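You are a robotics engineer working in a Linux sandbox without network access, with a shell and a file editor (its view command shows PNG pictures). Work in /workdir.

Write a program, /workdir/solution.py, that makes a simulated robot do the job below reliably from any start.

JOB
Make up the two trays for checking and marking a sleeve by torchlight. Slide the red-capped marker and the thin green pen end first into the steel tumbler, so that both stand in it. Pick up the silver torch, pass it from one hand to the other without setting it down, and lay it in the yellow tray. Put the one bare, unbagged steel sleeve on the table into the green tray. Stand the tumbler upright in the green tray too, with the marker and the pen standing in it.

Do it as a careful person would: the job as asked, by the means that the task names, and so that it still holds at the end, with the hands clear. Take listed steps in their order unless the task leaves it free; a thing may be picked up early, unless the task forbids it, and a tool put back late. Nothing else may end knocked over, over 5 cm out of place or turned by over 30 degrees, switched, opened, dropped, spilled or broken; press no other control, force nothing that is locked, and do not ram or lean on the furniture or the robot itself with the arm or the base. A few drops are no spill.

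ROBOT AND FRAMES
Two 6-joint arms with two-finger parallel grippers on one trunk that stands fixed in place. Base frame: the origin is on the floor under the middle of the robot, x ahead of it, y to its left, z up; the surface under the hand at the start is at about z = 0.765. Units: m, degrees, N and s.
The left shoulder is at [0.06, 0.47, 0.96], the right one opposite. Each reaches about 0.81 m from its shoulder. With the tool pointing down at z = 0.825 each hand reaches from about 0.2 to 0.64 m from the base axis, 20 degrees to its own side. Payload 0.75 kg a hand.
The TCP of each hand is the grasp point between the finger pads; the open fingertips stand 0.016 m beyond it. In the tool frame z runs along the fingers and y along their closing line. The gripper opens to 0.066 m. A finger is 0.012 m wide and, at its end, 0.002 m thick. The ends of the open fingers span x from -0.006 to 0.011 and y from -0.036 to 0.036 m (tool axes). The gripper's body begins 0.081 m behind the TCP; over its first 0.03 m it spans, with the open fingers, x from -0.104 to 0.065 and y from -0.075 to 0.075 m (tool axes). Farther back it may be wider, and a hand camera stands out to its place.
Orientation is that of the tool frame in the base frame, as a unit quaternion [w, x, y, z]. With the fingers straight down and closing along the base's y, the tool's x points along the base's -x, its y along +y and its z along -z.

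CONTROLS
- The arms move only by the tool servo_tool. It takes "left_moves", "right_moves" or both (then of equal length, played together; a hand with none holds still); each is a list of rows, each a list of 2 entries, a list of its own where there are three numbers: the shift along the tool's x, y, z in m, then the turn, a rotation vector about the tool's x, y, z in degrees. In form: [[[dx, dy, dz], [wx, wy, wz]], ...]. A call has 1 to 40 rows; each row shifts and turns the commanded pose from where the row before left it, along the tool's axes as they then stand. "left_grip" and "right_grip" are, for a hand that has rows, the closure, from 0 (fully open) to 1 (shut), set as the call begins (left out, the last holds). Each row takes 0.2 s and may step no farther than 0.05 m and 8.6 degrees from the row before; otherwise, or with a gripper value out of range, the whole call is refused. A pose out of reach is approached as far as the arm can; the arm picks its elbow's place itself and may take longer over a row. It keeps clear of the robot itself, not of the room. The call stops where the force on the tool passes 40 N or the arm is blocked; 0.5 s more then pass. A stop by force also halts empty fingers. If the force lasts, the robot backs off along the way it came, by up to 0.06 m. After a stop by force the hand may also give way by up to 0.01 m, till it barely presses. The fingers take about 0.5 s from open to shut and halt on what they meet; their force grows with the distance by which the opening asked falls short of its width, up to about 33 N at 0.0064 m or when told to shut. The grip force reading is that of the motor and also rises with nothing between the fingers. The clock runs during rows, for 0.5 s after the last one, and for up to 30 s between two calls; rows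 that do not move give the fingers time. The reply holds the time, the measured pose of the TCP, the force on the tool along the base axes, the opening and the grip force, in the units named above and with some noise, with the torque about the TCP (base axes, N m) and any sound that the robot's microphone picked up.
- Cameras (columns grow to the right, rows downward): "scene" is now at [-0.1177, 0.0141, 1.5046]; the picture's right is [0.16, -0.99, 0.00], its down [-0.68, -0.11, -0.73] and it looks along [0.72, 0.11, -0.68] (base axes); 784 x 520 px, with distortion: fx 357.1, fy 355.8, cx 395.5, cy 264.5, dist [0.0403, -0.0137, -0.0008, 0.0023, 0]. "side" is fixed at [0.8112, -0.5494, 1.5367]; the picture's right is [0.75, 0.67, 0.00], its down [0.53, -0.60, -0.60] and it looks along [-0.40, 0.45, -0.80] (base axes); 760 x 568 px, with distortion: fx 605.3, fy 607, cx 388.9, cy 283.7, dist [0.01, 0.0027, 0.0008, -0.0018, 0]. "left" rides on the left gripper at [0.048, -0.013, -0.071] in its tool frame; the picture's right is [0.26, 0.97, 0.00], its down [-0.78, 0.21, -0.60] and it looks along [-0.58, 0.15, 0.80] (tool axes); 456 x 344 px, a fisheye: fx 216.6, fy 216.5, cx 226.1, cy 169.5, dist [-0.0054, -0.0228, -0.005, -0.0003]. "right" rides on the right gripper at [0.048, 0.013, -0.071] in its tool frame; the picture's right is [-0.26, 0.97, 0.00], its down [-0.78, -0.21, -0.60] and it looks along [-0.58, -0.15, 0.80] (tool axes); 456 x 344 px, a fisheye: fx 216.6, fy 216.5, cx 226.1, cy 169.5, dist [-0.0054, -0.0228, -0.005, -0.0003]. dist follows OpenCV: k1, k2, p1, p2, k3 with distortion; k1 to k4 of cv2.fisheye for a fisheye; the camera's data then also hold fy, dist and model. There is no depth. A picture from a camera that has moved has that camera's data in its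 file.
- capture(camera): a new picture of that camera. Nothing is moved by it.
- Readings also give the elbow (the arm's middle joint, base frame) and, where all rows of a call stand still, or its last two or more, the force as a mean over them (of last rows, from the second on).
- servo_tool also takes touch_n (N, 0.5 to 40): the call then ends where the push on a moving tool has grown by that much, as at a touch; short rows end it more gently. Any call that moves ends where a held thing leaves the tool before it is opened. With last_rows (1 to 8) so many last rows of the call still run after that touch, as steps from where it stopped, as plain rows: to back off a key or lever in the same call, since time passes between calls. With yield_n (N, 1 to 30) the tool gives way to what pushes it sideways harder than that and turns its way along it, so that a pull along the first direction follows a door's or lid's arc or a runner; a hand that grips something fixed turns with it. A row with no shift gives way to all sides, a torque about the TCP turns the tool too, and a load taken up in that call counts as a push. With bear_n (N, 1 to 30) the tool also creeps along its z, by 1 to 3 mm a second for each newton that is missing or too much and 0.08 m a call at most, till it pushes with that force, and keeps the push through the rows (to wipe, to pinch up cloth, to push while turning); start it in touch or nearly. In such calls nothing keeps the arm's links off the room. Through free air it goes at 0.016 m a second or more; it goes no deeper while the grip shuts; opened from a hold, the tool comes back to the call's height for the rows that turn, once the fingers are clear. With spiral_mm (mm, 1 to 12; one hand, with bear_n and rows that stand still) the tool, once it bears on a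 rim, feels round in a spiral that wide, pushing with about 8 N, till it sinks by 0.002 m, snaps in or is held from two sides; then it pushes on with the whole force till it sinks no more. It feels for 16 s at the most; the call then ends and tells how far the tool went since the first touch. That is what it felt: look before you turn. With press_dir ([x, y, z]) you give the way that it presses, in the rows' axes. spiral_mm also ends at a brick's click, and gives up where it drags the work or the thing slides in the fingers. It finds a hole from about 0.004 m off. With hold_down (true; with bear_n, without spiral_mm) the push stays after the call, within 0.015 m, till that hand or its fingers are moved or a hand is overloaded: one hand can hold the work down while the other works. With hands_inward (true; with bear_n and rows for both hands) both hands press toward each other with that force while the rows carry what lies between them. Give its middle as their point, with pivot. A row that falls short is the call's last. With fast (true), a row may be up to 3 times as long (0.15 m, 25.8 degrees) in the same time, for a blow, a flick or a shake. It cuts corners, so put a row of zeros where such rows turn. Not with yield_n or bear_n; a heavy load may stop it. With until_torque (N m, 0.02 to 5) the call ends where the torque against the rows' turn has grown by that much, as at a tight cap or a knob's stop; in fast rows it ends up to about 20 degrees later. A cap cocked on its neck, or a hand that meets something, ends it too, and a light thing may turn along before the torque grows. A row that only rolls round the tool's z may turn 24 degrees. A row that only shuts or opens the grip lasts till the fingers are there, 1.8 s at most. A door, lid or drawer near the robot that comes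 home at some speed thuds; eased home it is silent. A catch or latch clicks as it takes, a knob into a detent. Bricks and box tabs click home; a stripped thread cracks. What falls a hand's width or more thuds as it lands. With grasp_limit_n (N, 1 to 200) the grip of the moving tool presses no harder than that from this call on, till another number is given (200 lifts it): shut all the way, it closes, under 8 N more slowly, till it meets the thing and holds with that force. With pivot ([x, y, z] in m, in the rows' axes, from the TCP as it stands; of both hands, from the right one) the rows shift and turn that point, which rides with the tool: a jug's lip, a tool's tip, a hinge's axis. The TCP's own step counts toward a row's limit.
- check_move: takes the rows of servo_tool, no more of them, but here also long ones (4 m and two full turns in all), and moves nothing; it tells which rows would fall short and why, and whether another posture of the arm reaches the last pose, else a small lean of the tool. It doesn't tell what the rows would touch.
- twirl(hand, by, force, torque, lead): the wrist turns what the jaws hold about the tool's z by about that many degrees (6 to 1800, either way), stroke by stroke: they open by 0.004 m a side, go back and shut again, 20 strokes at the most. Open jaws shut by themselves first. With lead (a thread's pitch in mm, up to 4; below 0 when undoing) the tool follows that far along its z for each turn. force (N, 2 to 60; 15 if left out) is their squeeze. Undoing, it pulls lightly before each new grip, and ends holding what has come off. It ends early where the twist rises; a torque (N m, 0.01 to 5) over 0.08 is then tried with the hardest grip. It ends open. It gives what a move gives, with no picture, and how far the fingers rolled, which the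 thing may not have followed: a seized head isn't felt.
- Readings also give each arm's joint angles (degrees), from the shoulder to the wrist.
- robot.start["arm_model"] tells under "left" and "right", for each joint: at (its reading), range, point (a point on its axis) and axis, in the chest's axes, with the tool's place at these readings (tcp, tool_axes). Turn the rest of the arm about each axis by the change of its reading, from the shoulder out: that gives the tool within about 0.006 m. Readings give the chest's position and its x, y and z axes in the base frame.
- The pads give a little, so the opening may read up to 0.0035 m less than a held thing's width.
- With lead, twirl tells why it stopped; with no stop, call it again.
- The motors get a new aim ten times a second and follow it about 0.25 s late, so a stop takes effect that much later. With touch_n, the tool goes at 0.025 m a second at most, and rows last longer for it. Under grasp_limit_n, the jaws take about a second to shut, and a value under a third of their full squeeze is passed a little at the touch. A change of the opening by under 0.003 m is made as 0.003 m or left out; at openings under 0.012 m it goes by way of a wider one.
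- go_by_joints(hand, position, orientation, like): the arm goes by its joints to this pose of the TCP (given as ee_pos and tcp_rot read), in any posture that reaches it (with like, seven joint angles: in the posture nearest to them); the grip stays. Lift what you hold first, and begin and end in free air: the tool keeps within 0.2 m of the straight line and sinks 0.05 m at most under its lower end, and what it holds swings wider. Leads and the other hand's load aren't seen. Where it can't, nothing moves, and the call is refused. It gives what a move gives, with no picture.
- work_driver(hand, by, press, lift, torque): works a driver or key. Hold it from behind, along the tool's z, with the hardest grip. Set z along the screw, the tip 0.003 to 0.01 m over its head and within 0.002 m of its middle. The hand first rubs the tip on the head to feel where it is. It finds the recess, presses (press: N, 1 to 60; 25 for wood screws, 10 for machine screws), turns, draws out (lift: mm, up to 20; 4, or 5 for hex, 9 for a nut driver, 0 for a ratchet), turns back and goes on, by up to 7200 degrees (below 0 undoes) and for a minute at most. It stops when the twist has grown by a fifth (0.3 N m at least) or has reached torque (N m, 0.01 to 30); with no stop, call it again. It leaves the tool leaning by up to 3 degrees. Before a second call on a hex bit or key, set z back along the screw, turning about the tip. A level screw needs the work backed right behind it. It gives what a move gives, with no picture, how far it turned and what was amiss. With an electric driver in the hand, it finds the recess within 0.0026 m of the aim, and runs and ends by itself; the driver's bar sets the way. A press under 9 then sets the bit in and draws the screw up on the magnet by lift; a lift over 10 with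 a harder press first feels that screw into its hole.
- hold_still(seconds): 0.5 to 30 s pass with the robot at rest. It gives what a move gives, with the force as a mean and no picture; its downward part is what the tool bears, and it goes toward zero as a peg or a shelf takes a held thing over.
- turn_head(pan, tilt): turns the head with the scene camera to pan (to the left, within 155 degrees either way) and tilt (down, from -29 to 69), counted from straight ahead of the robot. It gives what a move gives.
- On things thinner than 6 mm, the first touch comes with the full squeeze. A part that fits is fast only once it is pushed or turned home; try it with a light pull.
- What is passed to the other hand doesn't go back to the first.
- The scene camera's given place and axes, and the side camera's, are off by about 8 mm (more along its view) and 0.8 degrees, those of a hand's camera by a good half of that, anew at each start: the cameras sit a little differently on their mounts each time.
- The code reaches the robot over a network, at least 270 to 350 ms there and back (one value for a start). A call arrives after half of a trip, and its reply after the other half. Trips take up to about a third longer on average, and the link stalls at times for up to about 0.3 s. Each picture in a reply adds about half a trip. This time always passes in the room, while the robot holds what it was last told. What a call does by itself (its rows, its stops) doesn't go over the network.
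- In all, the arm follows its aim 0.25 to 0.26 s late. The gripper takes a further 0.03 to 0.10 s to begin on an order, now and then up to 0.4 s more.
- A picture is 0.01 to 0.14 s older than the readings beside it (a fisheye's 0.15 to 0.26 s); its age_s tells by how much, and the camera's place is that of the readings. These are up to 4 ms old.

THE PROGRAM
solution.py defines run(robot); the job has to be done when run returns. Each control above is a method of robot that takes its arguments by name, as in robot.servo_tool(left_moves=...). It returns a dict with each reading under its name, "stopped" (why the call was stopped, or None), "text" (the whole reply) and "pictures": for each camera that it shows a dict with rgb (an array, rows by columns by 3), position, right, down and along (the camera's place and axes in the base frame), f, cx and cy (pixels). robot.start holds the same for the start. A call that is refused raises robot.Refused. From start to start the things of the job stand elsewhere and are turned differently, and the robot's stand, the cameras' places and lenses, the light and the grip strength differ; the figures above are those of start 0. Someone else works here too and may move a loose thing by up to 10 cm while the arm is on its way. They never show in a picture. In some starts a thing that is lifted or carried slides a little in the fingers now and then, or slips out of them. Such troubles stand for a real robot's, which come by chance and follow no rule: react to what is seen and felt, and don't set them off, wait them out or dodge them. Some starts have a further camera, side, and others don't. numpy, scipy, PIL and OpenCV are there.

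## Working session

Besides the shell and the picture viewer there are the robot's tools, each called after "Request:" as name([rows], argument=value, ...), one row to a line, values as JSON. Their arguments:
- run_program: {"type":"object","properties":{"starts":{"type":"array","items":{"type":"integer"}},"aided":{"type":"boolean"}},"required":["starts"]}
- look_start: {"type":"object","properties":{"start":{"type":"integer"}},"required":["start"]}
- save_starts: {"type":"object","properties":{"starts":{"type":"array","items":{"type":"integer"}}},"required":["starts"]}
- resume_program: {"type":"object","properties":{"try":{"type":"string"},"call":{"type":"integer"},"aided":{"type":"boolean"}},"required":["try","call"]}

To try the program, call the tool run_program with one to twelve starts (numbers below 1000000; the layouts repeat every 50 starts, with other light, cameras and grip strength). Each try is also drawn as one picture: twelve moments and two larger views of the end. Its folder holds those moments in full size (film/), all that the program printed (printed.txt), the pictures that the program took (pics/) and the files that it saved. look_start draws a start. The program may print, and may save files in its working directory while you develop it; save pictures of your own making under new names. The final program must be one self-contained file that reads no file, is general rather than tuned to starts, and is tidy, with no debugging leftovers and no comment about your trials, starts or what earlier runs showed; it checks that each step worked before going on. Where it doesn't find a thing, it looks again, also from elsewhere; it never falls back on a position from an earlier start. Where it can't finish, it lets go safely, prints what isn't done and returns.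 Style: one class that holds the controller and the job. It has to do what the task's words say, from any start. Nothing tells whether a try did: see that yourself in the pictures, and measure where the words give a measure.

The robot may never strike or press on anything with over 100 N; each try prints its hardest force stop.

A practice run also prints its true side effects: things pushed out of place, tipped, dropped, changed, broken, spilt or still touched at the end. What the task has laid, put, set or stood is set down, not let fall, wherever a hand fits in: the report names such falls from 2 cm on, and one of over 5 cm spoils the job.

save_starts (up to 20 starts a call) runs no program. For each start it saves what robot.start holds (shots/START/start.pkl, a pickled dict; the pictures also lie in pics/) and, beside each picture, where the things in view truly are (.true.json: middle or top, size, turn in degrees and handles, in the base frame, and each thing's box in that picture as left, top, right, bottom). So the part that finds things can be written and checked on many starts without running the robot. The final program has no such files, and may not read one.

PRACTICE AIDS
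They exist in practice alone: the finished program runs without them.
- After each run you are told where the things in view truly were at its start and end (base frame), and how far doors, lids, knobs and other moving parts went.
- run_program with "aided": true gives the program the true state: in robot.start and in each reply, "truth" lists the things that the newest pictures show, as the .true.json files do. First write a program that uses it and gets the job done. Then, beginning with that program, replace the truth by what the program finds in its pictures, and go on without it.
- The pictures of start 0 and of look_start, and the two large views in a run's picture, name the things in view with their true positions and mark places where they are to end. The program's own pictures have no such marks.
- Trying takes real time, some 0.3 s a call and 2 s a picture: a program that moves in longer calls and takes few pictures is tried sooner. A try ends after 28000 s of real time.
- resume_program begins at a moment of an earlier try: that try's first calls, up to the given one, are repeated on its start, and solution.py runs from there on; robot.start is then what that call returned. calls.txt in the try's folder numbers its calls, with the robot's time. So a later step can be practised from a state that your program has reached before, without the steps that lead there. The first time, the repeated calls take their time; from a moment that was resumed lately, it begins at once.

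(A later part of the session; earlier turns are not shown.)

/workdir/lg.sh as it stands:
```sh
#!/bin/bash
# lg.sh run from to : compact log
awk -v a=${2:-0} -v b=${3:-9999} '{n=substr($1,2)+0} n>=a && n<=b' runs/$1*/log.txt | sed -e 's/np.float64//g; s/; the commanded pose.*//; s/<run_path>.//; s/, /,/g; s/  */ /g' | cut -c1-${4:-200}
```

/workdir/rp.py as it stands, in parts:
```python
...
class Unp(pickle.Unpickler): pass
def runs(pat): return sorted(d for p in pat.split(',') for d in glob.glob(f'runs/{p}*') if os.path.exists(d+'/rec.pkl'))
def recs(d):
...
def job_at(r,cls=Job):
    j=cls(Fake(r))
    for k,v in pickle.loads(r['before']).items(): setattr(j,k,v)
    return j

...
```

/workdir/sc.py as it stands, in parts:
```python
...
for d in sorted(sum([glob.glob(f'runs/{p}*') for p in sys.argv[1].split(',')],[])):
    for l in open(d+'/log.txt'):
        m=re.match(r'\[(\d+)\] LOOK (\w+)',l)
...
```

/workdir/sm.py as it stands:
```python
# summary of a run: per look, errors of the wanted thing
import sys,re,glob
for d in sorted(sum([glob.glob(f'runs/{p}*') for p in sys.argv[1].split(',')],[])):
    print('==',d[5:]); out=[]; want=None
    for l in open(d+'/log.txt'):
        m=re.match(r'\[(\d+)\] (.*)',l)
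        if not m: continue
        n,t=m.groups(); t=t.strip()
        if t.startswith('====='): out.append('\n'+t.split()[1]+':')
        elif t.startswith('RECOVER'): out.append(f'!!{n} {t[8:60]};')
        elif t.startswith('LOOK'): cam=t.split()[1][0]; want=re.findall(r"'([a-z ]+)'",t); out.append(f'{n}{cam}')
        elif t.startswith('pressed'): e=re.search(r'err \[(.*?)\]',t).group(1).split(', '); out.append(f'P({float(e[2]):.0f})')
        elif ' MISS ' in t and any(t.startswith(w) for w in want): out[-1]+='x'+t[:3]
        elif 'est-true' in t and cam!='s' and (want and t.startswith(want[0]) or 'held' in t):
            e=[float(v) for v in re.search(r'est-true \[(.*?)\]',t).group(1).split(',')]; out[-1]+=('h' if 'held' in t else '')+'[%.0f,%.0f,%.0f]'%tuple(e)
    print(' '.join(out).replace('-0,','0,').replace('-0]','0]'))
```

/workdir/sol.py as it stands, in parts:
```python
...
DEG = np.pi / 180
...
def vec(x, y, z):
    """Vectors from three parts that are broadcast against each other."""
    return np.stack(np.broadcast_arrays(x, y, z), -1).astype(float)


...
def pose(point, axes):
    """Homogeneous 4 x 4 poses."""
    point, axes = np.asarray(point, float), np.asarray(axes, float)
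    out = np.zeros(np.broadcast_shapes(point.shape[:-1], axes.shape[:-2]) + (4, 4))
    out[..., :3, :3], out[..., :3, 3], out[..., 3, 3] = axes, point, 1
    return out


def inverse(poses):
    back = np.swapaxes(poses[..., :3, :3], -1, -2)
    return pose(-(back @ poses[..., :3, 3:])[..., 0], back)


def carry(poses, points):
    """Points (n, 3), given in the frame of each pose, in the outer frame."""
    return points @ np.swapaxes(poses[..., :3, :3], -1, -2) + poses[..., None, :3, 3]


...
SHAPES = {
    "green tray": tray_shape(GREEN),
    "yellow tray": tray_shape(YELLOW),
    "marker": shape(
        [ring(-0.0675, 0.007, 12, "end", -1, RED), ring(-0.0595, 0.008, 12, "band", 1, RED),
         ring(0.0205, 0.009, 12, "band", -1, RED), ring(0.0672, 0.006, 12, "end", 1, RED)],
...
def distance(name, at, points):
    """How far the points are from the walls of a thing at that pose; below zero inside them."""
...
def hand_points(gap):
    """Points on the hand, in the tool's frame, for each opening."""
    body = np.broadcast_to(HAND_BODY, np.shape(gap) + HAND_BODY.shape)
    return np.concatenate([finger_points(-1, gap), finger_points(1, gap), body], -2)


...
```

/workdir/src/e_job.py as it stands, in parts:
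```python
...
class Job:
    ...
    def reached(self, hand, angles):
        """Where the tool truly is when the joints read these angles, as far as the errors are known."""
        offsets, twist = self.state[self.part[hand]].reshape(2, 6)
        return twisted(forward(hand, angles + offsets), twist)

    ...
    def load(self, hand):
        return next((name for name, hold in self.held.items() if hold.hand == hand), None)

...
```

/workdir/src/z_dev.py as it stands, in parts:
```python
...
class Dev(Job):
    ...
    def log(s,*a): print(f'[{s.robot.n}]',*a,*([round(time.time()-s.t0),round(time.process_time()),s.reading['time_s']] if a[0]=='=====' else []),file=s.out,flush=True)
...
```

```bash
cd /workdir && cat > pi.py <<'EOF'
from rp import *
import re
# second pen insertions: geometry at the stop
for d in runs(sys.argv[1]):
    R=pickle.load(open(d+'/rec.pkl','rb')); L=open(d+'/log.txt').read().split('\n')
    for i,l in enumerate(L):
        m=re.match(r'\[(\d+)\] pressed (\w+) (\[.*?\]) err (\[.*?\]) (\[.*?\]) q (\[.*?\]) F \S+ \S+ \S+ w (\S+)',l)
        if not m or not .005<float(m[7])<.0125: continue
        n=int(m[1]); r=[r for r in R if r['n']<n][-1]; b=pickle.loads(r['before'])
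        if 'pen' not in b['held'] or 'tumbler' not in r['wanted'] or 'marker' not in r['at']: continue
        h=m[2]; j=job_at(r); nx=[r2 for r2 in R if r2['n']>n][0]; j.state=pickle.loads(nx['before'])['state']
        tool=j.reached(h,np.array(eval(m[6]))*DEG); tool[:3,3]=np.add(eval(m[3]),np.array(eval(m[4]))/1000)
        T=pose(r['at']['tumbler'][:3,3],np.eye(3)); hp=inverse(r['tool'][h])@r['at']['pen']; M=inverse(T)@r['at']['marker']; tl=inverse(T)@tool; P=tl@hp
        def ends(A,l): e=carry(A,vec(0,0,[-l,l])); return e[np.argsort(e[:,2])]
        f=lambda e:str((e*1000).round().astype(int).tolist()).replace(' ','')
        H=carry(tl,hand_points(.011)); tm=(np.array(r['truth']['marker']['centre'])-r['truth']['tumbler']['centre'])[:2]
        print(d[5:],n,'short %3.0f'%eval(m[4])[2],'marker',f(ends(M,.0675)),'true mid',f(tm),'pen',f(ends(P,.071)),'hand-marker %.0f hand-tumbler %.0f pen-marker %.0f'%(1000*distance('marker',M,H).min(),1000*distance('tumbler',np.eye(4),H).min(),1000*distance('marker',M,carry(P,SHAPES['pen'].skin)).min()),'z',tl[:3,2].round(1),'tip' if P[2,2]<0 else 'top','down')
EOF
python3 pi.py 020,014
```

```text
014_start57 46 short   1 marker [[0,0,4],[-24,5,137]] true mid [-20,2] pen [[11,-2,5],[10,-11,147]] hand-marker 14 hand-tumbler 16 pen-marker 1 z [ 0.3  1.  -0.1] tip down
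014_start58 61 short   3 marker [[-4,14,4],[20,-34,128]] true mid [0,-17] pen [[-11,-8,7],[-21,-8,149]] hand-marker 29 hand-tumbler 21 pen-marker 5 z [ 1.   0.  -0.2] tip down
014_start59 44 short   1 marker [[-15,-4,4],[10,36,131]] true mid [0,16] pen [[6,-8,6],[3,-18,147]] hand-marker 32 hand-tumbler 20 pen-marker 6 z [ 0.3  1.  -0.1] top down
014_start62 44 short   1 marker [[14,4,4],[29,11,138]] true mid [15,4] pen [[-4,0,5],[-26,-7,145]] hand-marker 39 hand-tumbler 17 pen-marker 7 z [ 1.   0.3 -0. ] top down
014_start84 46 short   2 marker [[-10,11,4],[21,-33,128]] true mid [3,-16] pen [[-11,9,6],[-43,0,144]] hand-marker 42 hand-tumbler 17 pen-marker -5 z [ 1.   0.2 -0.1] tip down
020_start64 54 short   5 marker [[0,7,4],[31,17,135]] true mid [14,7] pen [[1,-10,9],[-2,-19,151]] hand-marker 30 hand-tumbler 24 pen-marker 8 z [ 0.2  0.9 -0.3] tip down
020_start65 46 short   1 marker [[0,0,4],[0,0,139]] true mid [-7,0] pen [[-12,-3,5],[-20,-24,145]] hand-marker 11 hand-tumbler 17 pen-marker 1 z [ 0.3  1.  -0. ] tip down
020_start66 48 short  25 marker [[-10,11,4],[3,-28,133]] true mid [-4,-18] pen [[17,4,30],[11,-9,171]] hand-marker 8 hand-tumbler 43 pen-marker 6 z [ 0.5  0.8 -0.1] tip down
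020_start66 61 short  28 marker [[-14,5,4],[-6,-24,136]] true mid [-4,-18] pen [[18,10,34],[8,-4,175]] hand-marker 3 hand-tumbler 39 pen-marker 14 z [ 0.5  0.8 -0.1] tip down
020_start66 93 short   3 marker [[-5,-14,4],[-4,-31,138]] true mid [-2,-19] pen [[0,3,7],[-5,26,147]] hand-marker 37 hand-tumbler 19 pen-marker 8 z [ 0.2 -1.  -0.2] tip down
020_start67 43 short   1 marker [[-10,-11,4],[-30,-8,137]] true mid [-15,-8] pen [[3,5,5],[-5,-28,143]] hand-marker 8 hand-tumbler 14 pen-marker 5 z [ 0.2  1.  -0.1] tip down
020_start68 43 short   2 marker [[-11,10,4],[-19,-10,137]] true mid [-19,-5] pen [[10,-2,6],[1,32,144]] hand-marker 23 hand-tumbler 14 pen-marker 7 z [ 0.3 -0.9 -0.2] top down
020_start69 43 short   2 marker [[-14,4,4],[-31,3,138]] true mid [-18,2] pen [[4,0,6],[5,-23,146]] hand-marker 22 hand-tumbler 18 pen-marker 9 z [ 0.   1.  -0.2] tip down
020_start70 50 short  22 marker [[-15,-3,4],[-14,-29,137]] true mid [-7,-14] pen [[14,9,28],[7,-6,169]] hand-marker -1 hand-tumbler 38 pen-marker 20 z [ 0.5  0.9 -0.1] top down
020_start70 61 short  24 marker [[-15,-3,4],[-15,-29,137]] true mid [-7,-13] pen [[16,4,29],[7,-10,170]] hand-marker 1 hand-tumbler 40 pen-marker 18 z [ 0.5  0.8 -0.1] top down
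020_start70 92 short  -1 marker [[-14,4,4],[-14,-32,134]] true mid [-6,-14] pen [[8,-3,2],[0,16,143]] hand-marker 25 hand-tumbler 11 pen-marker 8 z [ 0.5 -0.9 -0.1] tip down
020_start72 49 short  28 marker [[-11,11,4],[-6,-26,134]] true mid [-5,-18] pen [[22,18,34],[11,1,175]] hand-marker 4 hand-tumbler 36 pen-marker 21 z [ 0.5  0.9 -0.1] tip down
020_start72 59 short  27 marker [[-11,11,4],[-6,-26,134]] true mid [-5,-18] pen [[21,13,32],[8,-3,173]] hand-marker 3 hand-tumbler 37 pen-marker 16 z [ 0.5  0.9 -0. ] tip down
020_start72 87 short   1 marker [[0,7,4],[-3,-38,131]] true mid [-5,-18] pen [[-14,8,5],[-13,17,146]] hand-marker 34 hand-tumbler 16 pen-marker 0 z [ 0.  -1.  -0.3] top down
020_start73 62 short  21 marker [[-11,10,4],[-20,1,138]] true mid [-18,2] pen [[16,7,26],[2,4,167]] hand-marker -2 hand-tumbler 37 pen-marker 11 z [ 1.   0.  -0.1] tip down
020_start73 71 short   1 marker [[-14,-4,4],[-31,6,138]] true mid [-17,3] pen [[5,1,5],[0,-21,145]] hand-marker 18 hand-tumbler 18 pen-marker 8 z [ 0.3  1.  -0.1] tip down
020_start74 44 short  24 marker [[-4,15,4],[-22,-11,135]] true mid [-17,-6] pen [[16,0,30],[-1,-3,171]] hand-marker 3 hand-tumbler 38 pen-marker 10 z [ 1.   0.3 -0.1] tip down
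020_start74 55 short  26 marker [[-14,4,4],[-31,-6,138]] true mid [-17,-1] pen [[12,5,31],[-14,-5,171]] hand-marker -0 hand-tumbler 38 pen-marker 10 z [ 1.   0.2 -0. ] tip down
020_start74 88 short  18 marker [[-14,4,4],[-29,11,138]] true mid [-17,5] pen [[11,-2,22],[-1,1,163]] hand-marker -1 hand-tumbler 35 pen-marker 15 z [ 1.  -0.3 -0.1] tip down
020_start75 51 short  25 marker [[-11,11,4],[-20,-10,137]] true mid [-17,-6] pen [[15,-4,31],[1,-9,172]] hand-marker 3 hand-tumbler 44 pen-marker 11 z [ 1.   0.2 -0.2] top down
020_start75 60 short  -0 marker [[-15,-4,4],[-29,-11,138]] true mid [-17,-7] pen [[5,-2,4],[-1,21,144]] hand-marker 20 hand-tumbler 16 pen-marker 7 z [ 0.2 -1.  -0.2] top down
020_start76 43 short   0 marker [[7,-4,4],[-26,-4,135]] true mid [-19,-4] pen [[14,-2,5],[6,-36,143]] hand-marker 19 hand-tumbler 13 pen-marker -3 z [ 0.2  1.  -0. ] tip down
```

```bash
cd /workdir && python3 sm.py 020_start67 | cut -c1-900; n=$(grep -m1 "RECOVER" runs/020_start67/log.txt | sed 's/\[\([0-9]*\)\].*/\1/'); ./lg.sh 020_start67 $((n-6)) $((n+14)) 200 | grep -vE "green|sleeve|marker|pen|tumbler"
```

```text
== 020_start67
4s 
marker: 5s 7r[7,0,0] 9r[5,0,0] P(0) 15rh[4,-2,1] 17rh[3,2,1][4,-1,0] P(2) 26s 
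pen: 27s 29r[4,1,0] 31r[3,1,0] P(1) 37rh[2,2,0] 39r[5,0,0]h[5,3,1] P(1) 48s 
torch: 49s 51l[3,3,-3] 53l[3,3,-3] P(-1) 58lh[3,4,-1] 60lh[4,-2,5] 62rh[4,-3,4] P(-2) 71rh[0,-5,2] 73r[12,1,0]h[-5,-3,40] !!74 the right hand was stopped in row 14 (right hand): t; 79sxtor 81rxtor 83rxtor 85sxtor 87sxtor 89sxtor 91l[-269,269,-63] 93r[-284,408,-63] !!93 the right hand finds no grasp of the torch; 101sxtor 103lxtor 105lxtor 107sxtor 109sxtor 111sxtor 113l[-268,264,-63] 115r[-287,402,-63] !!115 the right hand finds no grasp of the torch; 123sxtor 125lxtor 127lxtor 129sxtor 131sxtor 133sxtor 135l[-271,434,-63] 137lxtor 139lxtor 142sxtor 143sxtor 145sxtor 147sxtor 149lxtor 151lxtor 153lxtor 156r[-261,154,-63] 158r[-268,160,-63] 160r[-271,167,-63] P(-2) !!165 the right hand closed to 0.000 m on the torch; 171s 173rxtor 175r[-265,168,-63] 177r[-271,164,-63] P(0) !!182 the right hand closed to 0.000 m on the torch; 187s 189rxtor 191r[-274,169,-63] 193r[-272,167,-63] P(-0) !!198 
sleeve: 219s 221l[4,-2,0] 223l[-4,-4,0] P(2) 231lh[1,-5,-3] 233l[3,2,0]h[1,1,4] P(3) 243s 
tumbler: 244s 246l[4,2,0] 248l[3,2,0] P(-1) 255lh[5,2,0] 257l[5,1,0]h[4,2,-1] P(-0) 266s 267s 269rxtor 271rxtor 274l[2,1,0] 276sxtor 278sxtor 280sxtor 282lxtor 284lxtor 286lxtor 289r[-260,156,-63] 
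pen: 292sxpen 294l[146,-47,-65] 296l[145,-42,-65] 298sxpen 300l[140,-42,-65] 302l[139,-42,-65] 304sxpen 306l[142,-41,-65] 308l[139,-39,-65] 310sxpen 312l[139,-43,-65] 314l[134,-39,-65]
[68] grip left 0.066 -> 0.066 0.0 F [0.8,-1.2,0.5]
[69] slide left [0.393,-0.034,0.886] err [-0.4,0.0,-0.8] [0.0,0.4,0.1] q [-48.0,37.0,84.0,-60.0,37.0,-4.0] F [12.7,-15.2,-7.1] w 0.066 0.1
[70] travel left [0.28,0.47,1.06] err [-1.8,2.0,6.4] [-0.6,-1.7,-0.2] q [1.0,-28.0,117.0,1.0,89.0,-1.0] F [11.3,1.0,5.2] w 0.066 0.2
[71] LOOK right () d [2.6,-0.3,6.7] e [2.2,-4.3,2.4]
[71] torch ok [(0.62,0.42,1.2),(0.59,0.42,0.6)] est-true [0.5,-4.8,1.7] tilt 48 held [32.1,-0.4,6.5] axis [0.969,-0.011,0.246]
[72] travel right [0.42,-0.282,0.851] err [1.4,0.3,6.6] [0.1,-0.1,-0.2] q [6.0,21.0,122.0,72.0,52.0,53.0] F [-11.5,-3.8,6.7] w 0.0255 20.6
[73] LOOK right ('yellow tray','torch') d [0.3,-2.5,8.0] e [-0.1,-4.5,2.8]
[73] yellow tray ok [(0.85,0.64,3.8)] est-true [12.3,1.4,0.5] tilt 0
[73] torch ok [(0.16,0.38,3.0),(0.36,0.38,1.3)] est-true [-5.1,-3.4,40.0] tilt 105 held [37.1,-0.5,6.3] axis [1.0,0.004,0.022]
[74] travel right [0.545,-0.204,0.856] err [-3.0,1.7,-4.8] [0.2,0.2,0.6] q [25.0,38.0,77.0,17.0,51.0,114.0] F [2.0,1.2,-1.7] w 0.0 16.7
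[74] RECOVER the right hand was stopped in row 14 (right hand): the held thing left the tool
[75] grip right 0.02 -> 0.02 0.0 F [5.4,2.0,1.6]
[76] slide right [0.535,-0.217,0.899] err [-2.0,1.4,-4.8] [-0.1,0.4,0.1] q [24.0,32.0,79.0,17.0,56.0,114.0] F [15.8,7.8,-4.4] w 0.02 0.0
[77] travel right [0.28,-0.47,1.06] err [-1.6,-2.0,7.9] [0.3,-1.6,-0.2] q [-0.0,-27.0,116.0,1.0,90.0,4.0] F [10.7,1.1,5.1] w 0.02 0.1
[78] grip right 0.066 -> 0.0655 0.1 F [7.9,1.5,2.5]
[79] LOOK scene ('torch','yellow tray') d [-13.1,1.9,0.3] e [-0.3,-0.5,0.1]
[79] yellow tray ok [(-0.33,0.84,0.0),(0.78,0.69,2.9),(0.73,0.69,0.7),(0.77,0.69,0.7)] 
[79] torch MISS [(0.11,1.0,3.4),(0.16,1.0,1.6),(0.15,1.0,0.8),(0.09,1.0,0.9)] est-true [-1.4,7.7,-63.3] tilt 93
[80] travel right [0.449,-0.225,0.96] err [1.9,-1.3,-8.4] [0.0,1.3,-0.3] q [32.0,23.0,79.0,1.0,78.0,4.0] F [-15.4,-10.0,-1.6] w 0.0655 0.0
[81] LOOK right ('torch','torch') d [0.0,-2.8,3.3] e [-0.2,0.3,4.4]
[81] yellow tray ok [(0.65,0.76,0.9)] est-true [9.5,-3.3,0.5] tilt 0
[81] torch MISS [(0.13,1.0,1.6),(0.19,0.57,2.6),(0.15,0.57,1.2),(0.02,0.8,1.1)] est-true [-1.4,7.7,-63.3] tilt 93
[82] travel right [0.489,-0.145,0.92] err [0.3,0.5,-1.4] [-0.0,0.4,0.1] q [37.0,41.0,55.0,0.0,84.0,9.0] F [-20.9,-16.9,-4.9] w 0.0655 0.0
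[83] LOOK right ('torch','torch') d [0.8,-3.2,2.8] e [-0.0,0.4,4.4]
[83] yellow tray ok [(0.66,0.48,1.1)] est-true [8.3,-3.2,0.5] tilt 0
[83] torch MISS [(0.1,0.95,2.5),(0.16,0.63,1.3),(0.13,0.78,0.7),(0.11,0.92,1.6)] est-true [-1.4,7.7,-63.3] tilt 93
[84] travel right [0.28,-0.47,1.06] err [-4.4,1.8,4.9] [-0.1,-1.8,0.4] q [1.0,-28.0,117.0,-0.0,90.0,5.0] F [10.8,2.1,5.6] w 0.0655 0.1
[85] LOOK scene ('torch',) d [-12.2,0.7,0.5] e [-0.2,-0.4,0.1]
[85] yellow tray ok [(0.62,1.0,2.2)] 
[85] torch MISS [(0.25,0.36,0.0),(0.25,0.4,0.0),(0.23,0.24,0.0),(0.13,0.68,1.8)] 
[87] LOOK scene ('torch',) d [-11.2,0.3,0.3] e [0.1,-0.3,-0.1]
[87] yellow tray ok [(0.62,1.0,1.2)] 
[87] torch MISS [(0.17,1.0,0.9),(0.09,0.65,0.7),(0.09,0.57,1.5),(0.06,0.78,1.2)] 
```

View /workdir/runs/020_start67/film.png

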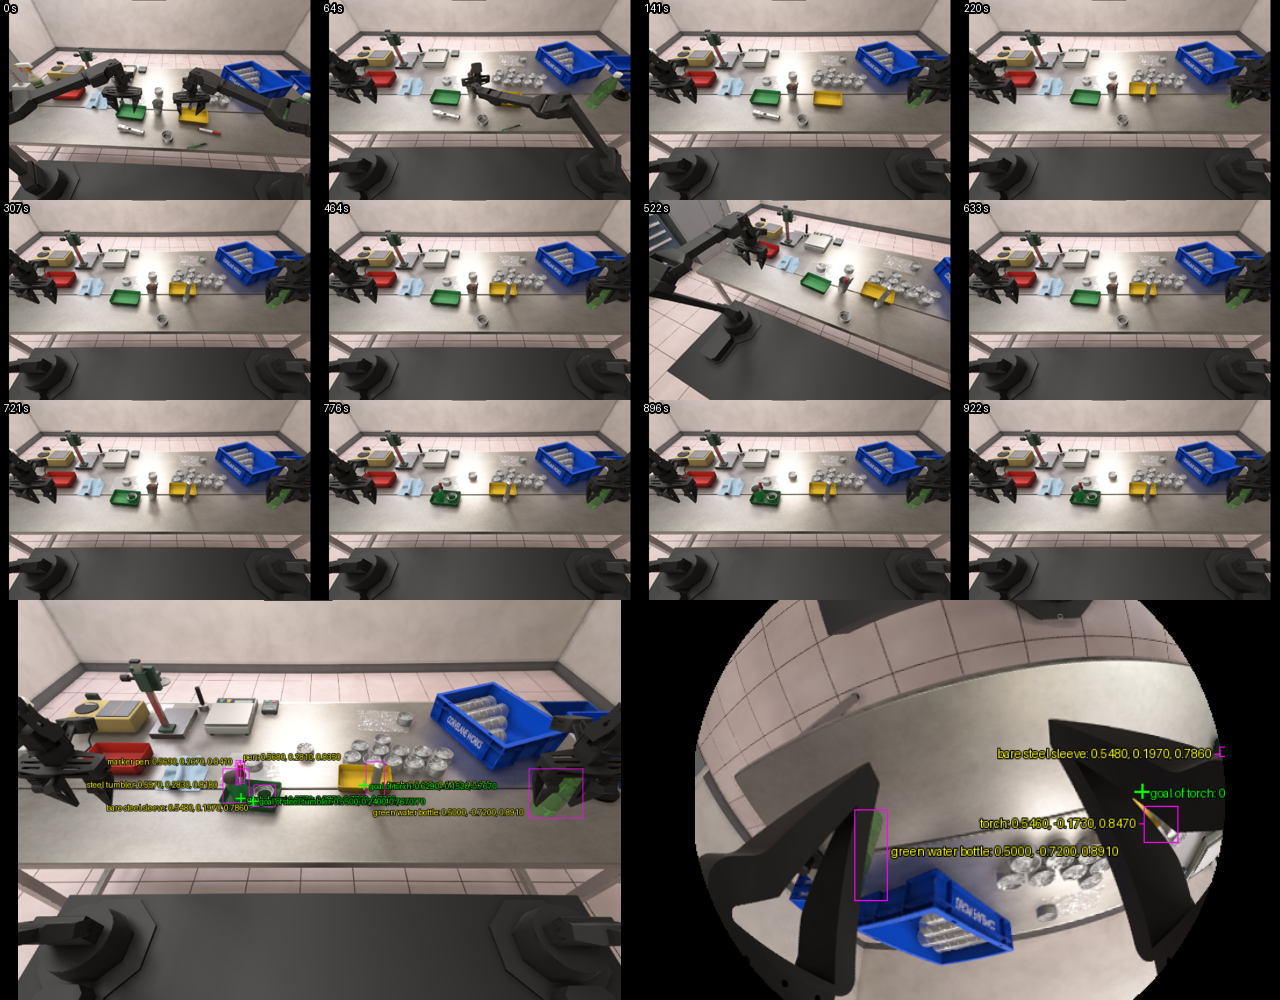

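```bash
cd /workdir && wc -l src/*.py && cat src/a_base.py src/b_shapes.py
```

```text
   94 src/a_base.py
  204 src/b_shapes.py
  224 src/c_vision.py
  195 src/d_arms.py
  950 src/e_job.py
   77 src/z_dev.py
 1744 total
"""Make up the two trays: pens into the tumbler, torch into the yellow tray,
sleeve and tumbler into the green tray.

The head camera finds the things, the hand cameras measure them from close by,
and one Kalman filter keeps their places together with the errors of the head
and of both hands. Every grasp is chosen from many by reach and clearance.
"""
import contextlib
import itertools
from types import SimpleNamespace as Record

import cv2
import numpy as np
from scipy.linalg import block_diag
from scipy.spatial import cKDTree
from scipy.spatial.transform import Rotation

TABLE = 0.765
UP = np.array([0.0, 0.0, 1.0])
DEG = np.pi / 180
HANDS = ("left", "right")


# ---------------------------------------------------------------- geometry

def unit(v):
    return v / (np.linalg.norm(v, axis=-1, keepdims=True) + 1e-12)


def vec(x, y, z):
    """Vectors from three parts that are broadcast against each other."""
    return np.stack(np.broadcast_arrays(x, y, z), -1).astype(float)


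def turn(rotvec):
    """Rotation matrices of rotation vectors."""
    rotvec = np.asarray(rotvec, float)
    return Rotation.from_rotvec(rotvec.reshape(-1, 3)).as_matrix().reshape(rotvec.shape + (3,))


def turn_of(axes):
    """Rotation vectors of rotation matrices."""
    return Rotation.from_matrix(axes).as_rotvec()


def about_x(angle):
    return turn(vec(angle, 0, 0))


def about_y(angle):
    return turn(vec(0, angle, 0))


def about_z(angle):
    return turn(vec(0, 0, angle))


def pose(point, axes):
    """Homogeneous 4 x 4 poses."""
    point, axes = np.asarray(point, float), np.asarray(axes, float)
    out = np.zeros(np.broadcast_shapes(point.shape[:-1], axes.shape[:-2]) + (4, 4))
    out[..., :3, :3], out[..., :3, 3], out[..., 3, 3] = axes, point, 1
    return out


def inverse(poses):
    back = np.swapaxes(poses[..., :3, :3], -1, -2)
    return pose(-(back @ poses[..., :3, 3:])[..., 0], back)


def carry(poses, points):
    """Points (n, 3), given in the frame of each pose, in the outer frame."""
    return points @ np.swapaxes(poses[..., :3, :3], -1, -2) + poses[..., None, :3, 3]


def shifted(poses, by):
    return pose(poses[..., :3, 3] + by, poses[..., :3, :3])


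def twisted(at, twists):
    """Poses after twists: each a shift and a turn about the pose's origin, in the base axes."""
    return pose(at[..., :3, 3] + twists[..., :3], turn(twists[..., 3:]) @ at[..., :3, :3])


def alike(a, b, apart, angle):
    """Whether two poses differ by less than that distance and that angle."""
    return np.linalg.norm((a - b)[:3, 3]) < apart and np.linalg.norm(turn_of(a[:3, :3].T @ b[:3, :3])) < angle


def grid(*ranges):
    """All combinations of the values, one array for each range."""
    return [part.ravel() for part in np.meshgrid(*ranges, indexing="ij")]


# ------------------------------------------------------------------ shapes
# Round things have their axis along their own z. Lying ones have their origin
# in the middle, standing ones under their foot. Tints name colour channels.

STEEL, GREEN, YELLOW, RED, DARK, BRIGHT, BUSY = range(7)
TRAYS, PENS = ("green tray", "yellow tray"), ("marker", "pen")
TRAY_RIM, TRAY_FOOT, TRAY_HEIGHT, TRAY_FLOOR = (0.095, 0.060), (0.091, 0.056), 0.035, 0.004
TUMBLER_HEIGHT, TUMBLER_FLOOR = 0.097, 0.004
TUMBLER_WALLS = [(0, 0.025, 0.027), (0.080, 0.0315, 0.033), (TUMBLER_HEIGHT, 0.034, 0.037)]
SOLID = -1.0


def edges(points, along, face_a, face_b, outward, crease, tint):
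    """Edge marks between two faces. A crease shows when either face does, any
    other edge only where it is the outline. The tint lies on the inner side."""
    parts = np.broadcast_arrays(points, along, face_a, face_b, outward)
    return np.hstack([*parts, np.tile([crease, tint], (len(points), 1))])


def circle(count):
    angle = (np.arange(count) + 0.5) * 2 * np.pi / count
    return vec(np.cos(angle), np.sin(angle), 0)


def ring(z, radius, count, kind, facing=1, tint=STEEL, slope=0.0):
    """A circle: an 'end' or 'rim' of the body, a 'band' on it, or a 'bore' in it."""
    radial = circle(count)
    points, along, wall, face = radius * radial + z * UP, np.cross(UP, radial), radial - slope * UP, facing * UP
    if kind == "band":
        return edges(points, along, wall, wall, face, 1, tint)
    if kind == "bore":
        return edges(points, along, -wall, -wall, radial, 1, tint)
    return edges(points, along, wall, face, radial + face, kind == "rim", tint)


def line(start, end, count, face, outward, tint):
    points = np.linspace(start, end, count + 2)[1:-1]
    return edges(points, unit(np.subtract(end, start)), face, face, outward, 1, tint)


def flank(start, end, count, tint=STEEL):
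    """Outline marks on both sides of a round body, between two (z, radius)."""
    slope = (end[1] - start[1]) / (end[0] - start[0])
    return [(z, radius, slope, side, tint)
            for z, radius in np.linspace(start, end, count + 2)[1:-1] for side in (-1, 1)]


def spots(points, tint, weight):
    """Points that show a tint (weight above zero) or do not (below), sharing the weight."""
    return [(*point, tint, weight / len(points)) for point in points]


def axial(start, end, count, x=0.0, ys=(0.0,)):
    """Points in rows along a thing's axis."""
    return vec(*grid([x], ys, np.linspace(start, end, count)))


def shape(fixed, flanks=(), tinted=(), telling=(), walls=((0, 0, 0), (0, 0, 0)), lie=None, period=360,
          cue=None, sure=(0.6, 0.6)):
    """telling: spots that only serve to tell the thing from others. walls: rows of z, inner and outer
    radius. lie: height of the origin and pitch of the axis, for a thing that lies. period: the turn
    after which it looks the same. cue: a tint that shows within so far of its origin.
    sure: the agreements from which on it counts as seen, at its known place and in a search."""
    walls = np.array(walls, float)
    heights = np.linspace(walls[0, 0], walls[-1, 0], 2 + int(np.ptp(walls[:, 0]) / 0.012))
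    around = circle(8 if walls[0, 1] == SOLID else 16)
    skin = np.vstack([np.interp(z, walls[:, 0], walls[:, 2]) * around + z * UP for z in heights])
    rest = np.eye(4) if lie is None else pose(lie[0] * UP, about_y(np.pi / 2 - lie[1]))
    marked = dict(fixed=np.vstack(fixed), flanks=np.reshape(flanks, (-1, 5)), rest=rest, period=period, cue=cue)
    sought = Record(**marked, spots=np.reshape([*tinted, *telling], (-1, 5)), sure=sure[1])
    return Record(**marked, spots=np.reshape(tinted, (-1, 5)), sure=sure[0], sought=sought, walls=walls, skin=skin)


def tray_shape(tint):
    fixed, tinted = [], []
    for axis, sign in itertools.product((0, 1), (-1, 1)):
        out, run = sign * np.eye(3)[axis], np.eye(3)[1 - axis]
        wall = out - UP * (TRAY_RIM[axis] - TRAY_FOOT[axis]) / TRAY_HEIGHT
        for half, z, face in ((TRAY_RIM, TRAY_HEIGHT, UP), (TRAY_FOOT, 0.0, -UP)):
            steps = np.linspace(-1, 1, (12, 20)[axis])[:, None] * (half[1 - axis] - 0.014)
            fixed.append(edges(half[axis] * out + steps * run + z * UP, run, wall, face, out + face, 0, tint))
        for gap, weight in ((-0.012, 0.08), (0.012, -0.08)):
            middle, reach = (TRAY_RIM[axis] + gap) * out + TRAY_HEIGHT * UP, (TRAY_RIM[1 - axis] - 0.015) * run
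            tinted += spots(np.linspace(middle - reach, middle + reach, 5 + 2 * axis), tint, weight)
    walls = [(z, half[1] - 0.003, half[1]) for z, half in ((0, TRAY_FOOT), (TRAY_HEIGHT, TRAY_RIM))]
    form = shape(fixed, tinted=tinted, walls=walls, period=180, cue=(tint, 0.03), sure=(0.45, 0.5))
    form.skin = form.fixed[:, :3]
    return form


def switch_edges():
    corners = vec(-0.0162, [-0.005, 0.005, 0.005, -0.005], [-0.003, -0.003, 0.014, 0.014])
    return [line(a, b, 3, (-1, 0, 0), (a + b) / 2 - corners.mean(0), DARK)
            for a, b in zip(corners, np.roll(corners, 1, 0))]


def finger_edges(side):
    """The outline of an open finger as its hand's camera sees it, in the tool's frame."""
    corners = np.array([(-0.0208, 0.0383, -0.040), (-0.0013, 0.033, 0.0145), (0.0081, 0.033, 0.0145),
                        (0.0081, 0.0356, 0.0145), (0.0141, 0.047, -0.014)]) * (1, side, 1)
    return [line(corners[0], corners[1], 18, (1, -side, 0), (0, -side, 0), DARK),
            line(corners[1], corners[2], 4, (1, -side, -1), UP, DARK),
            line(corners[3], corners[4], 10, (1, 0, 0), (1, 0, 1), DARK)]


OPEN_FINGERS = shape(finger_edges(-1) + finger_edges(1))
SHAPES = {
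    "green tray": tray_shape(GREEN),
    "yellow tray": tray_shape(YELLOW),
    "marker": shape(
        [ring(-0.0675, 0.007, 12, "end", -1, RED), ring(-0.0595, 0.008, 12, "band", 1, RED),
         ring(0.0205, 0.009, 12, "band", -1, RED), ring(0.0672, 0.006, 12, "end", 1, RED)],
        flank((-0.058, 0.0085), (0.019, 0.0085), 9) + flank((0.02, 0.009), (0.066, 0.009), 7, RED),
        spots(axial(0.027, 0.061, 8), RED, 0.35) + spots(axial(-0.0645, -0.0625, 2), RED, 0.1)
        + spots(axial(-0.045, 0.008, 4), RED, -0.2),
        walls=[(-0.0675, SOLID, 0.0085), (0.0675, SOLID, 0.009)], lie=(0.009, 0.0), cue=(RED, 0.04),
        sure=(0.4, 0.42)),
    "tumbler": shape(
        [ring(TUMBLER_HEIGHT, 0.037, 44, "rim"), ring(0.002, 0.026, 20, "end", -1, slope=0.11)],
        flank((0.004, 0.027), (0.080, 0.033), 9),
        spots(0.026 * circle(10) + TUMBLER_HEIGHT * UP, STEEL, -0.15),
        spots(0.02 * circle(6) + 0.04 * UP, BUSY, -0.3),
        walls=TUMBLER_WALLS, period=0, cue=(BUSY, 0.045), sure=(0.35, 0.4)),
    "torch": shape(
        [ring(-0.083, 0.013, 14, "end", -1), ring(-0.063, 0.0145, 10, "band"), ring(0.054, 0.0215, 10, "band"),
         ring(0.063, 0.022, 14, "band"), ring(0.082, 0.022, 18, "rim")] + switch_edges(),
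        flank((-0.083, 0.0148), (0.024, 0.0142), 14) + flank((0.024, 0.0142), (0.044, 0.0215), 3)
        + flank((0.044, 0.0215), (0.082, 0.022), 5),
        spots(axial(0.002, 0.009, 3, -0.0162), DARK, 0.08),
        spots(axial(-0.07, 0.07, 5), STEEL, -0.3)
        + spots(axial(-0.07, -0.015, 5, -0.009), BRIGHT, 0.06) + spots(axial(0.03, 0.072, 4, -0.013), BRIGHT, 0.06)
        + spots(axial(-0.1, 0.1, 5, ys=(-0.036, 0.036)), BUSY, -0.1)
        + spots(axial(-0.102, 0.107, 2, ys=(-0.016, 0, 0.016)), BUSY, -0.15),
        walls=[(-0.0835, SOLID, 0.0148), (0.024, SOLID, 0.0142), (0.044, SOLID, 0.0215), (0.0835, SOLID, 0.022)],
        lie=(0.0187, 3 * DEG), cue=(BUSY, 0.012), sure=(0.25, 0.2)),
    "sleeve": shape(
        [ring(0.035, 0.033, 36, "rim"), ring(0.0, 0.033, 28, "end", -1), ring(0.020, 0.021, 24, "bore", slope=0.6)],
        flank((0.0, 0.033), (0.035, 0.033), 3),
        telling=spots(0.027 * circle(6) + 0.03 * UP, STEEL, -0.3) + spots(0.008 * circle(6) + 0.022 * UP, BUSY, -0.3)
        + spots(0.008 * circle(6) + 0.022 * UP, BRIGHT, -0.3) + spots(0.052 * circle(12) + 0.017 * UP, BUSY, -0.2),
        walls=[(0, 0.021, 0.033), (0.020, 0.021, 0.033), (0.035, 0.028, 0.033)], period=0, cue=(BUSY, 0.03),
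        sure=(0.35, 0.25)),
    "pen": shape(
        [ring(-0.061, 0.0035, 8, "end", -1, GREEN), ring(0.020, 0.005, 10, "band", 1, GREEN),
         ring(0.053, 0.0045, 10, "band", 1, DARK), ring(-0.0125, 0.005, 8, "band", 1, GREEN),
         ring(-0.0105, 0.005, 8, "band", -1, GREEN)],
        flank((-0.06, 0.005), (0.02, 0.005), 11, GREEN) + flank((0.02, 0.005), (0.053, 0.005), 5, DARK),
        spots(axial(-0.057, 0.016, 10), GREEN, 0.25) + spots(axial(0.026, 0.048, 4), DARK, 0.1)
        + spots(axial(-0.05, 0.05, 3, ys=(-0.014, 0.014)), GREEN, -0.3) + spots(axial(0.028, 0.07, 4), GREEN, -0.15),
        walls=[(-0.071, SOLID, 0.003), (-0.06, SOLID, 0.0055), (0.053, SOLID, 0.005), (0.071, SOLID, 0.001)],
        lie=(0.005, 0.0), cue=(GREEN, 0.015), sure=(0.3, 0.33)),
}
TIPPED_TUMBLER = shape(
    [ring(TUMBLER_HEIGHT, 0.037, 32, "rim"), ring(0.001, 0.026, 24, "rim", -1, slope=0.11)],
    flank((0.004, 0.027), (0.080, 0.033), 18), telling=spots(axial(0.01, 0.06, 3), STEEL, -0.3),
    walls=TUMBLER_WALLS, lie=(0.0268, 5.9 * DEG), cue=(BUSY, 0.04), sure=(0.45, 0.57))
# Stretches of the pens, about 6 mm each: place on the axis, tint and weight (below zero if the tint has ended).
STRIPES = {
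    "marker": np.vstack([vec(np.linspace(0.024, 0.065, 8), RED, 1), vec((-0.065, -0.061), RED, 1.5),
                         vec(np.linspace(-0.055, 0.016, 12), BRIGHT, 0.6),
                         vec((-0.08, -0.05, -0.04, 0.0, 0.01, 0.08, 0.09), RED, -0.7)]),
    "pen": np.vstack([vec(np.linspace(-0.058, 0.017, 14), GREEN, 1), vec(np.linspace(0.023, 0.050, 6), DARK, 0.8),
                      vec((-0.084, -0.076, -0.069, 0.03, 0.038, 0.076), GREEN, -0.7), vec((0.076, 0.084), DARK, -0.4)]),
}
# The votes from which on a pen counts as seen in the tumbler.
STANDS = {"marker": 1.6, "pen": 3.3}


def outline(form, eye):
    """A shape's edge marks as seen from eye (m, 3), all in the shape's frame:
    points, unit steps outward across the edge, visibility and tints."""
    fixed, eye = form.fixed, eye[:, None]
    points = np.broadcast_to(fixed[:, :3], (len(eye), len(fixed), 3))
    rays = unit(points - eye)
    face_a, face_b = ((rays * fixed[:, k:k + 3]).sum(-1) < 0 for k in (6, 9))
    shown = np.where(fixed[:, 15] > 0, face_a | face_b, face_a ^ face_b)
    across = np.cross(rays, fixed[:, 3:6])
    shown &= (across ** 2).sum(-1) > 0.1
    across *= np.sign((across * fixed[:, 12:15]).sum(-1, keepdims=True))

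    z, radius, slope, side, tint = form.flanks.T
    cosine = (radius + slope * (eye[..., 2] - z)) / (np.hypot(eye[..., 0], eye[..., 1]) + 1e-9)
    angle = np.arctan2(eye[..., 1], eye[..., 0]) + side * np.arccos(np.clip(cosine, -1, 1))
    cos, sin = np.cos(angle), np.sin(angle)
    return (np.concatenate([points, vec(radius * cos, radius * sin, z)], 1),
            unit(np.concatenate([across, vec(cos, sin, -slope)], 1)),
            np.concatenate([shown, abs(cosine) < 0.8], 1), np.r_[fixed[:, 16], tint].astype(int))


def resting(form, x, y, yaw, level=TABLE):
    """Poses of a shape that rests on a surface at that level."""
    return pose(vec(x, y, level), about_z(yaw)) @ form.rest


def distance(name, at, points):
    """How far the points are from the walls of a thing at that pose; below zero inside them."""
    x, y, z = np.moveaxis((points - at[:3, 3]) @ at[:3, :3], -1, 0)
    radial = np.maximum(abs(x) - TRAY_RIM[0] + TRAY_RIM[1], abs(y)) if name in TRAYS else np.hypot(x, y)
    heights, inner, outer = SHAPES[name].walls.T
    aside = np.maximum(radial - np.interp(z, heights, outer), np.interp(z, heights, inner) - radial)
    beyond = np.maximum(heights[0] - z, z - heights[-1])
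    return np.hypot(np.maximum(aside, 0), np.maximum(beyond, 0)) + np.minimum(np.maximum(aside, beyond), 0)
```

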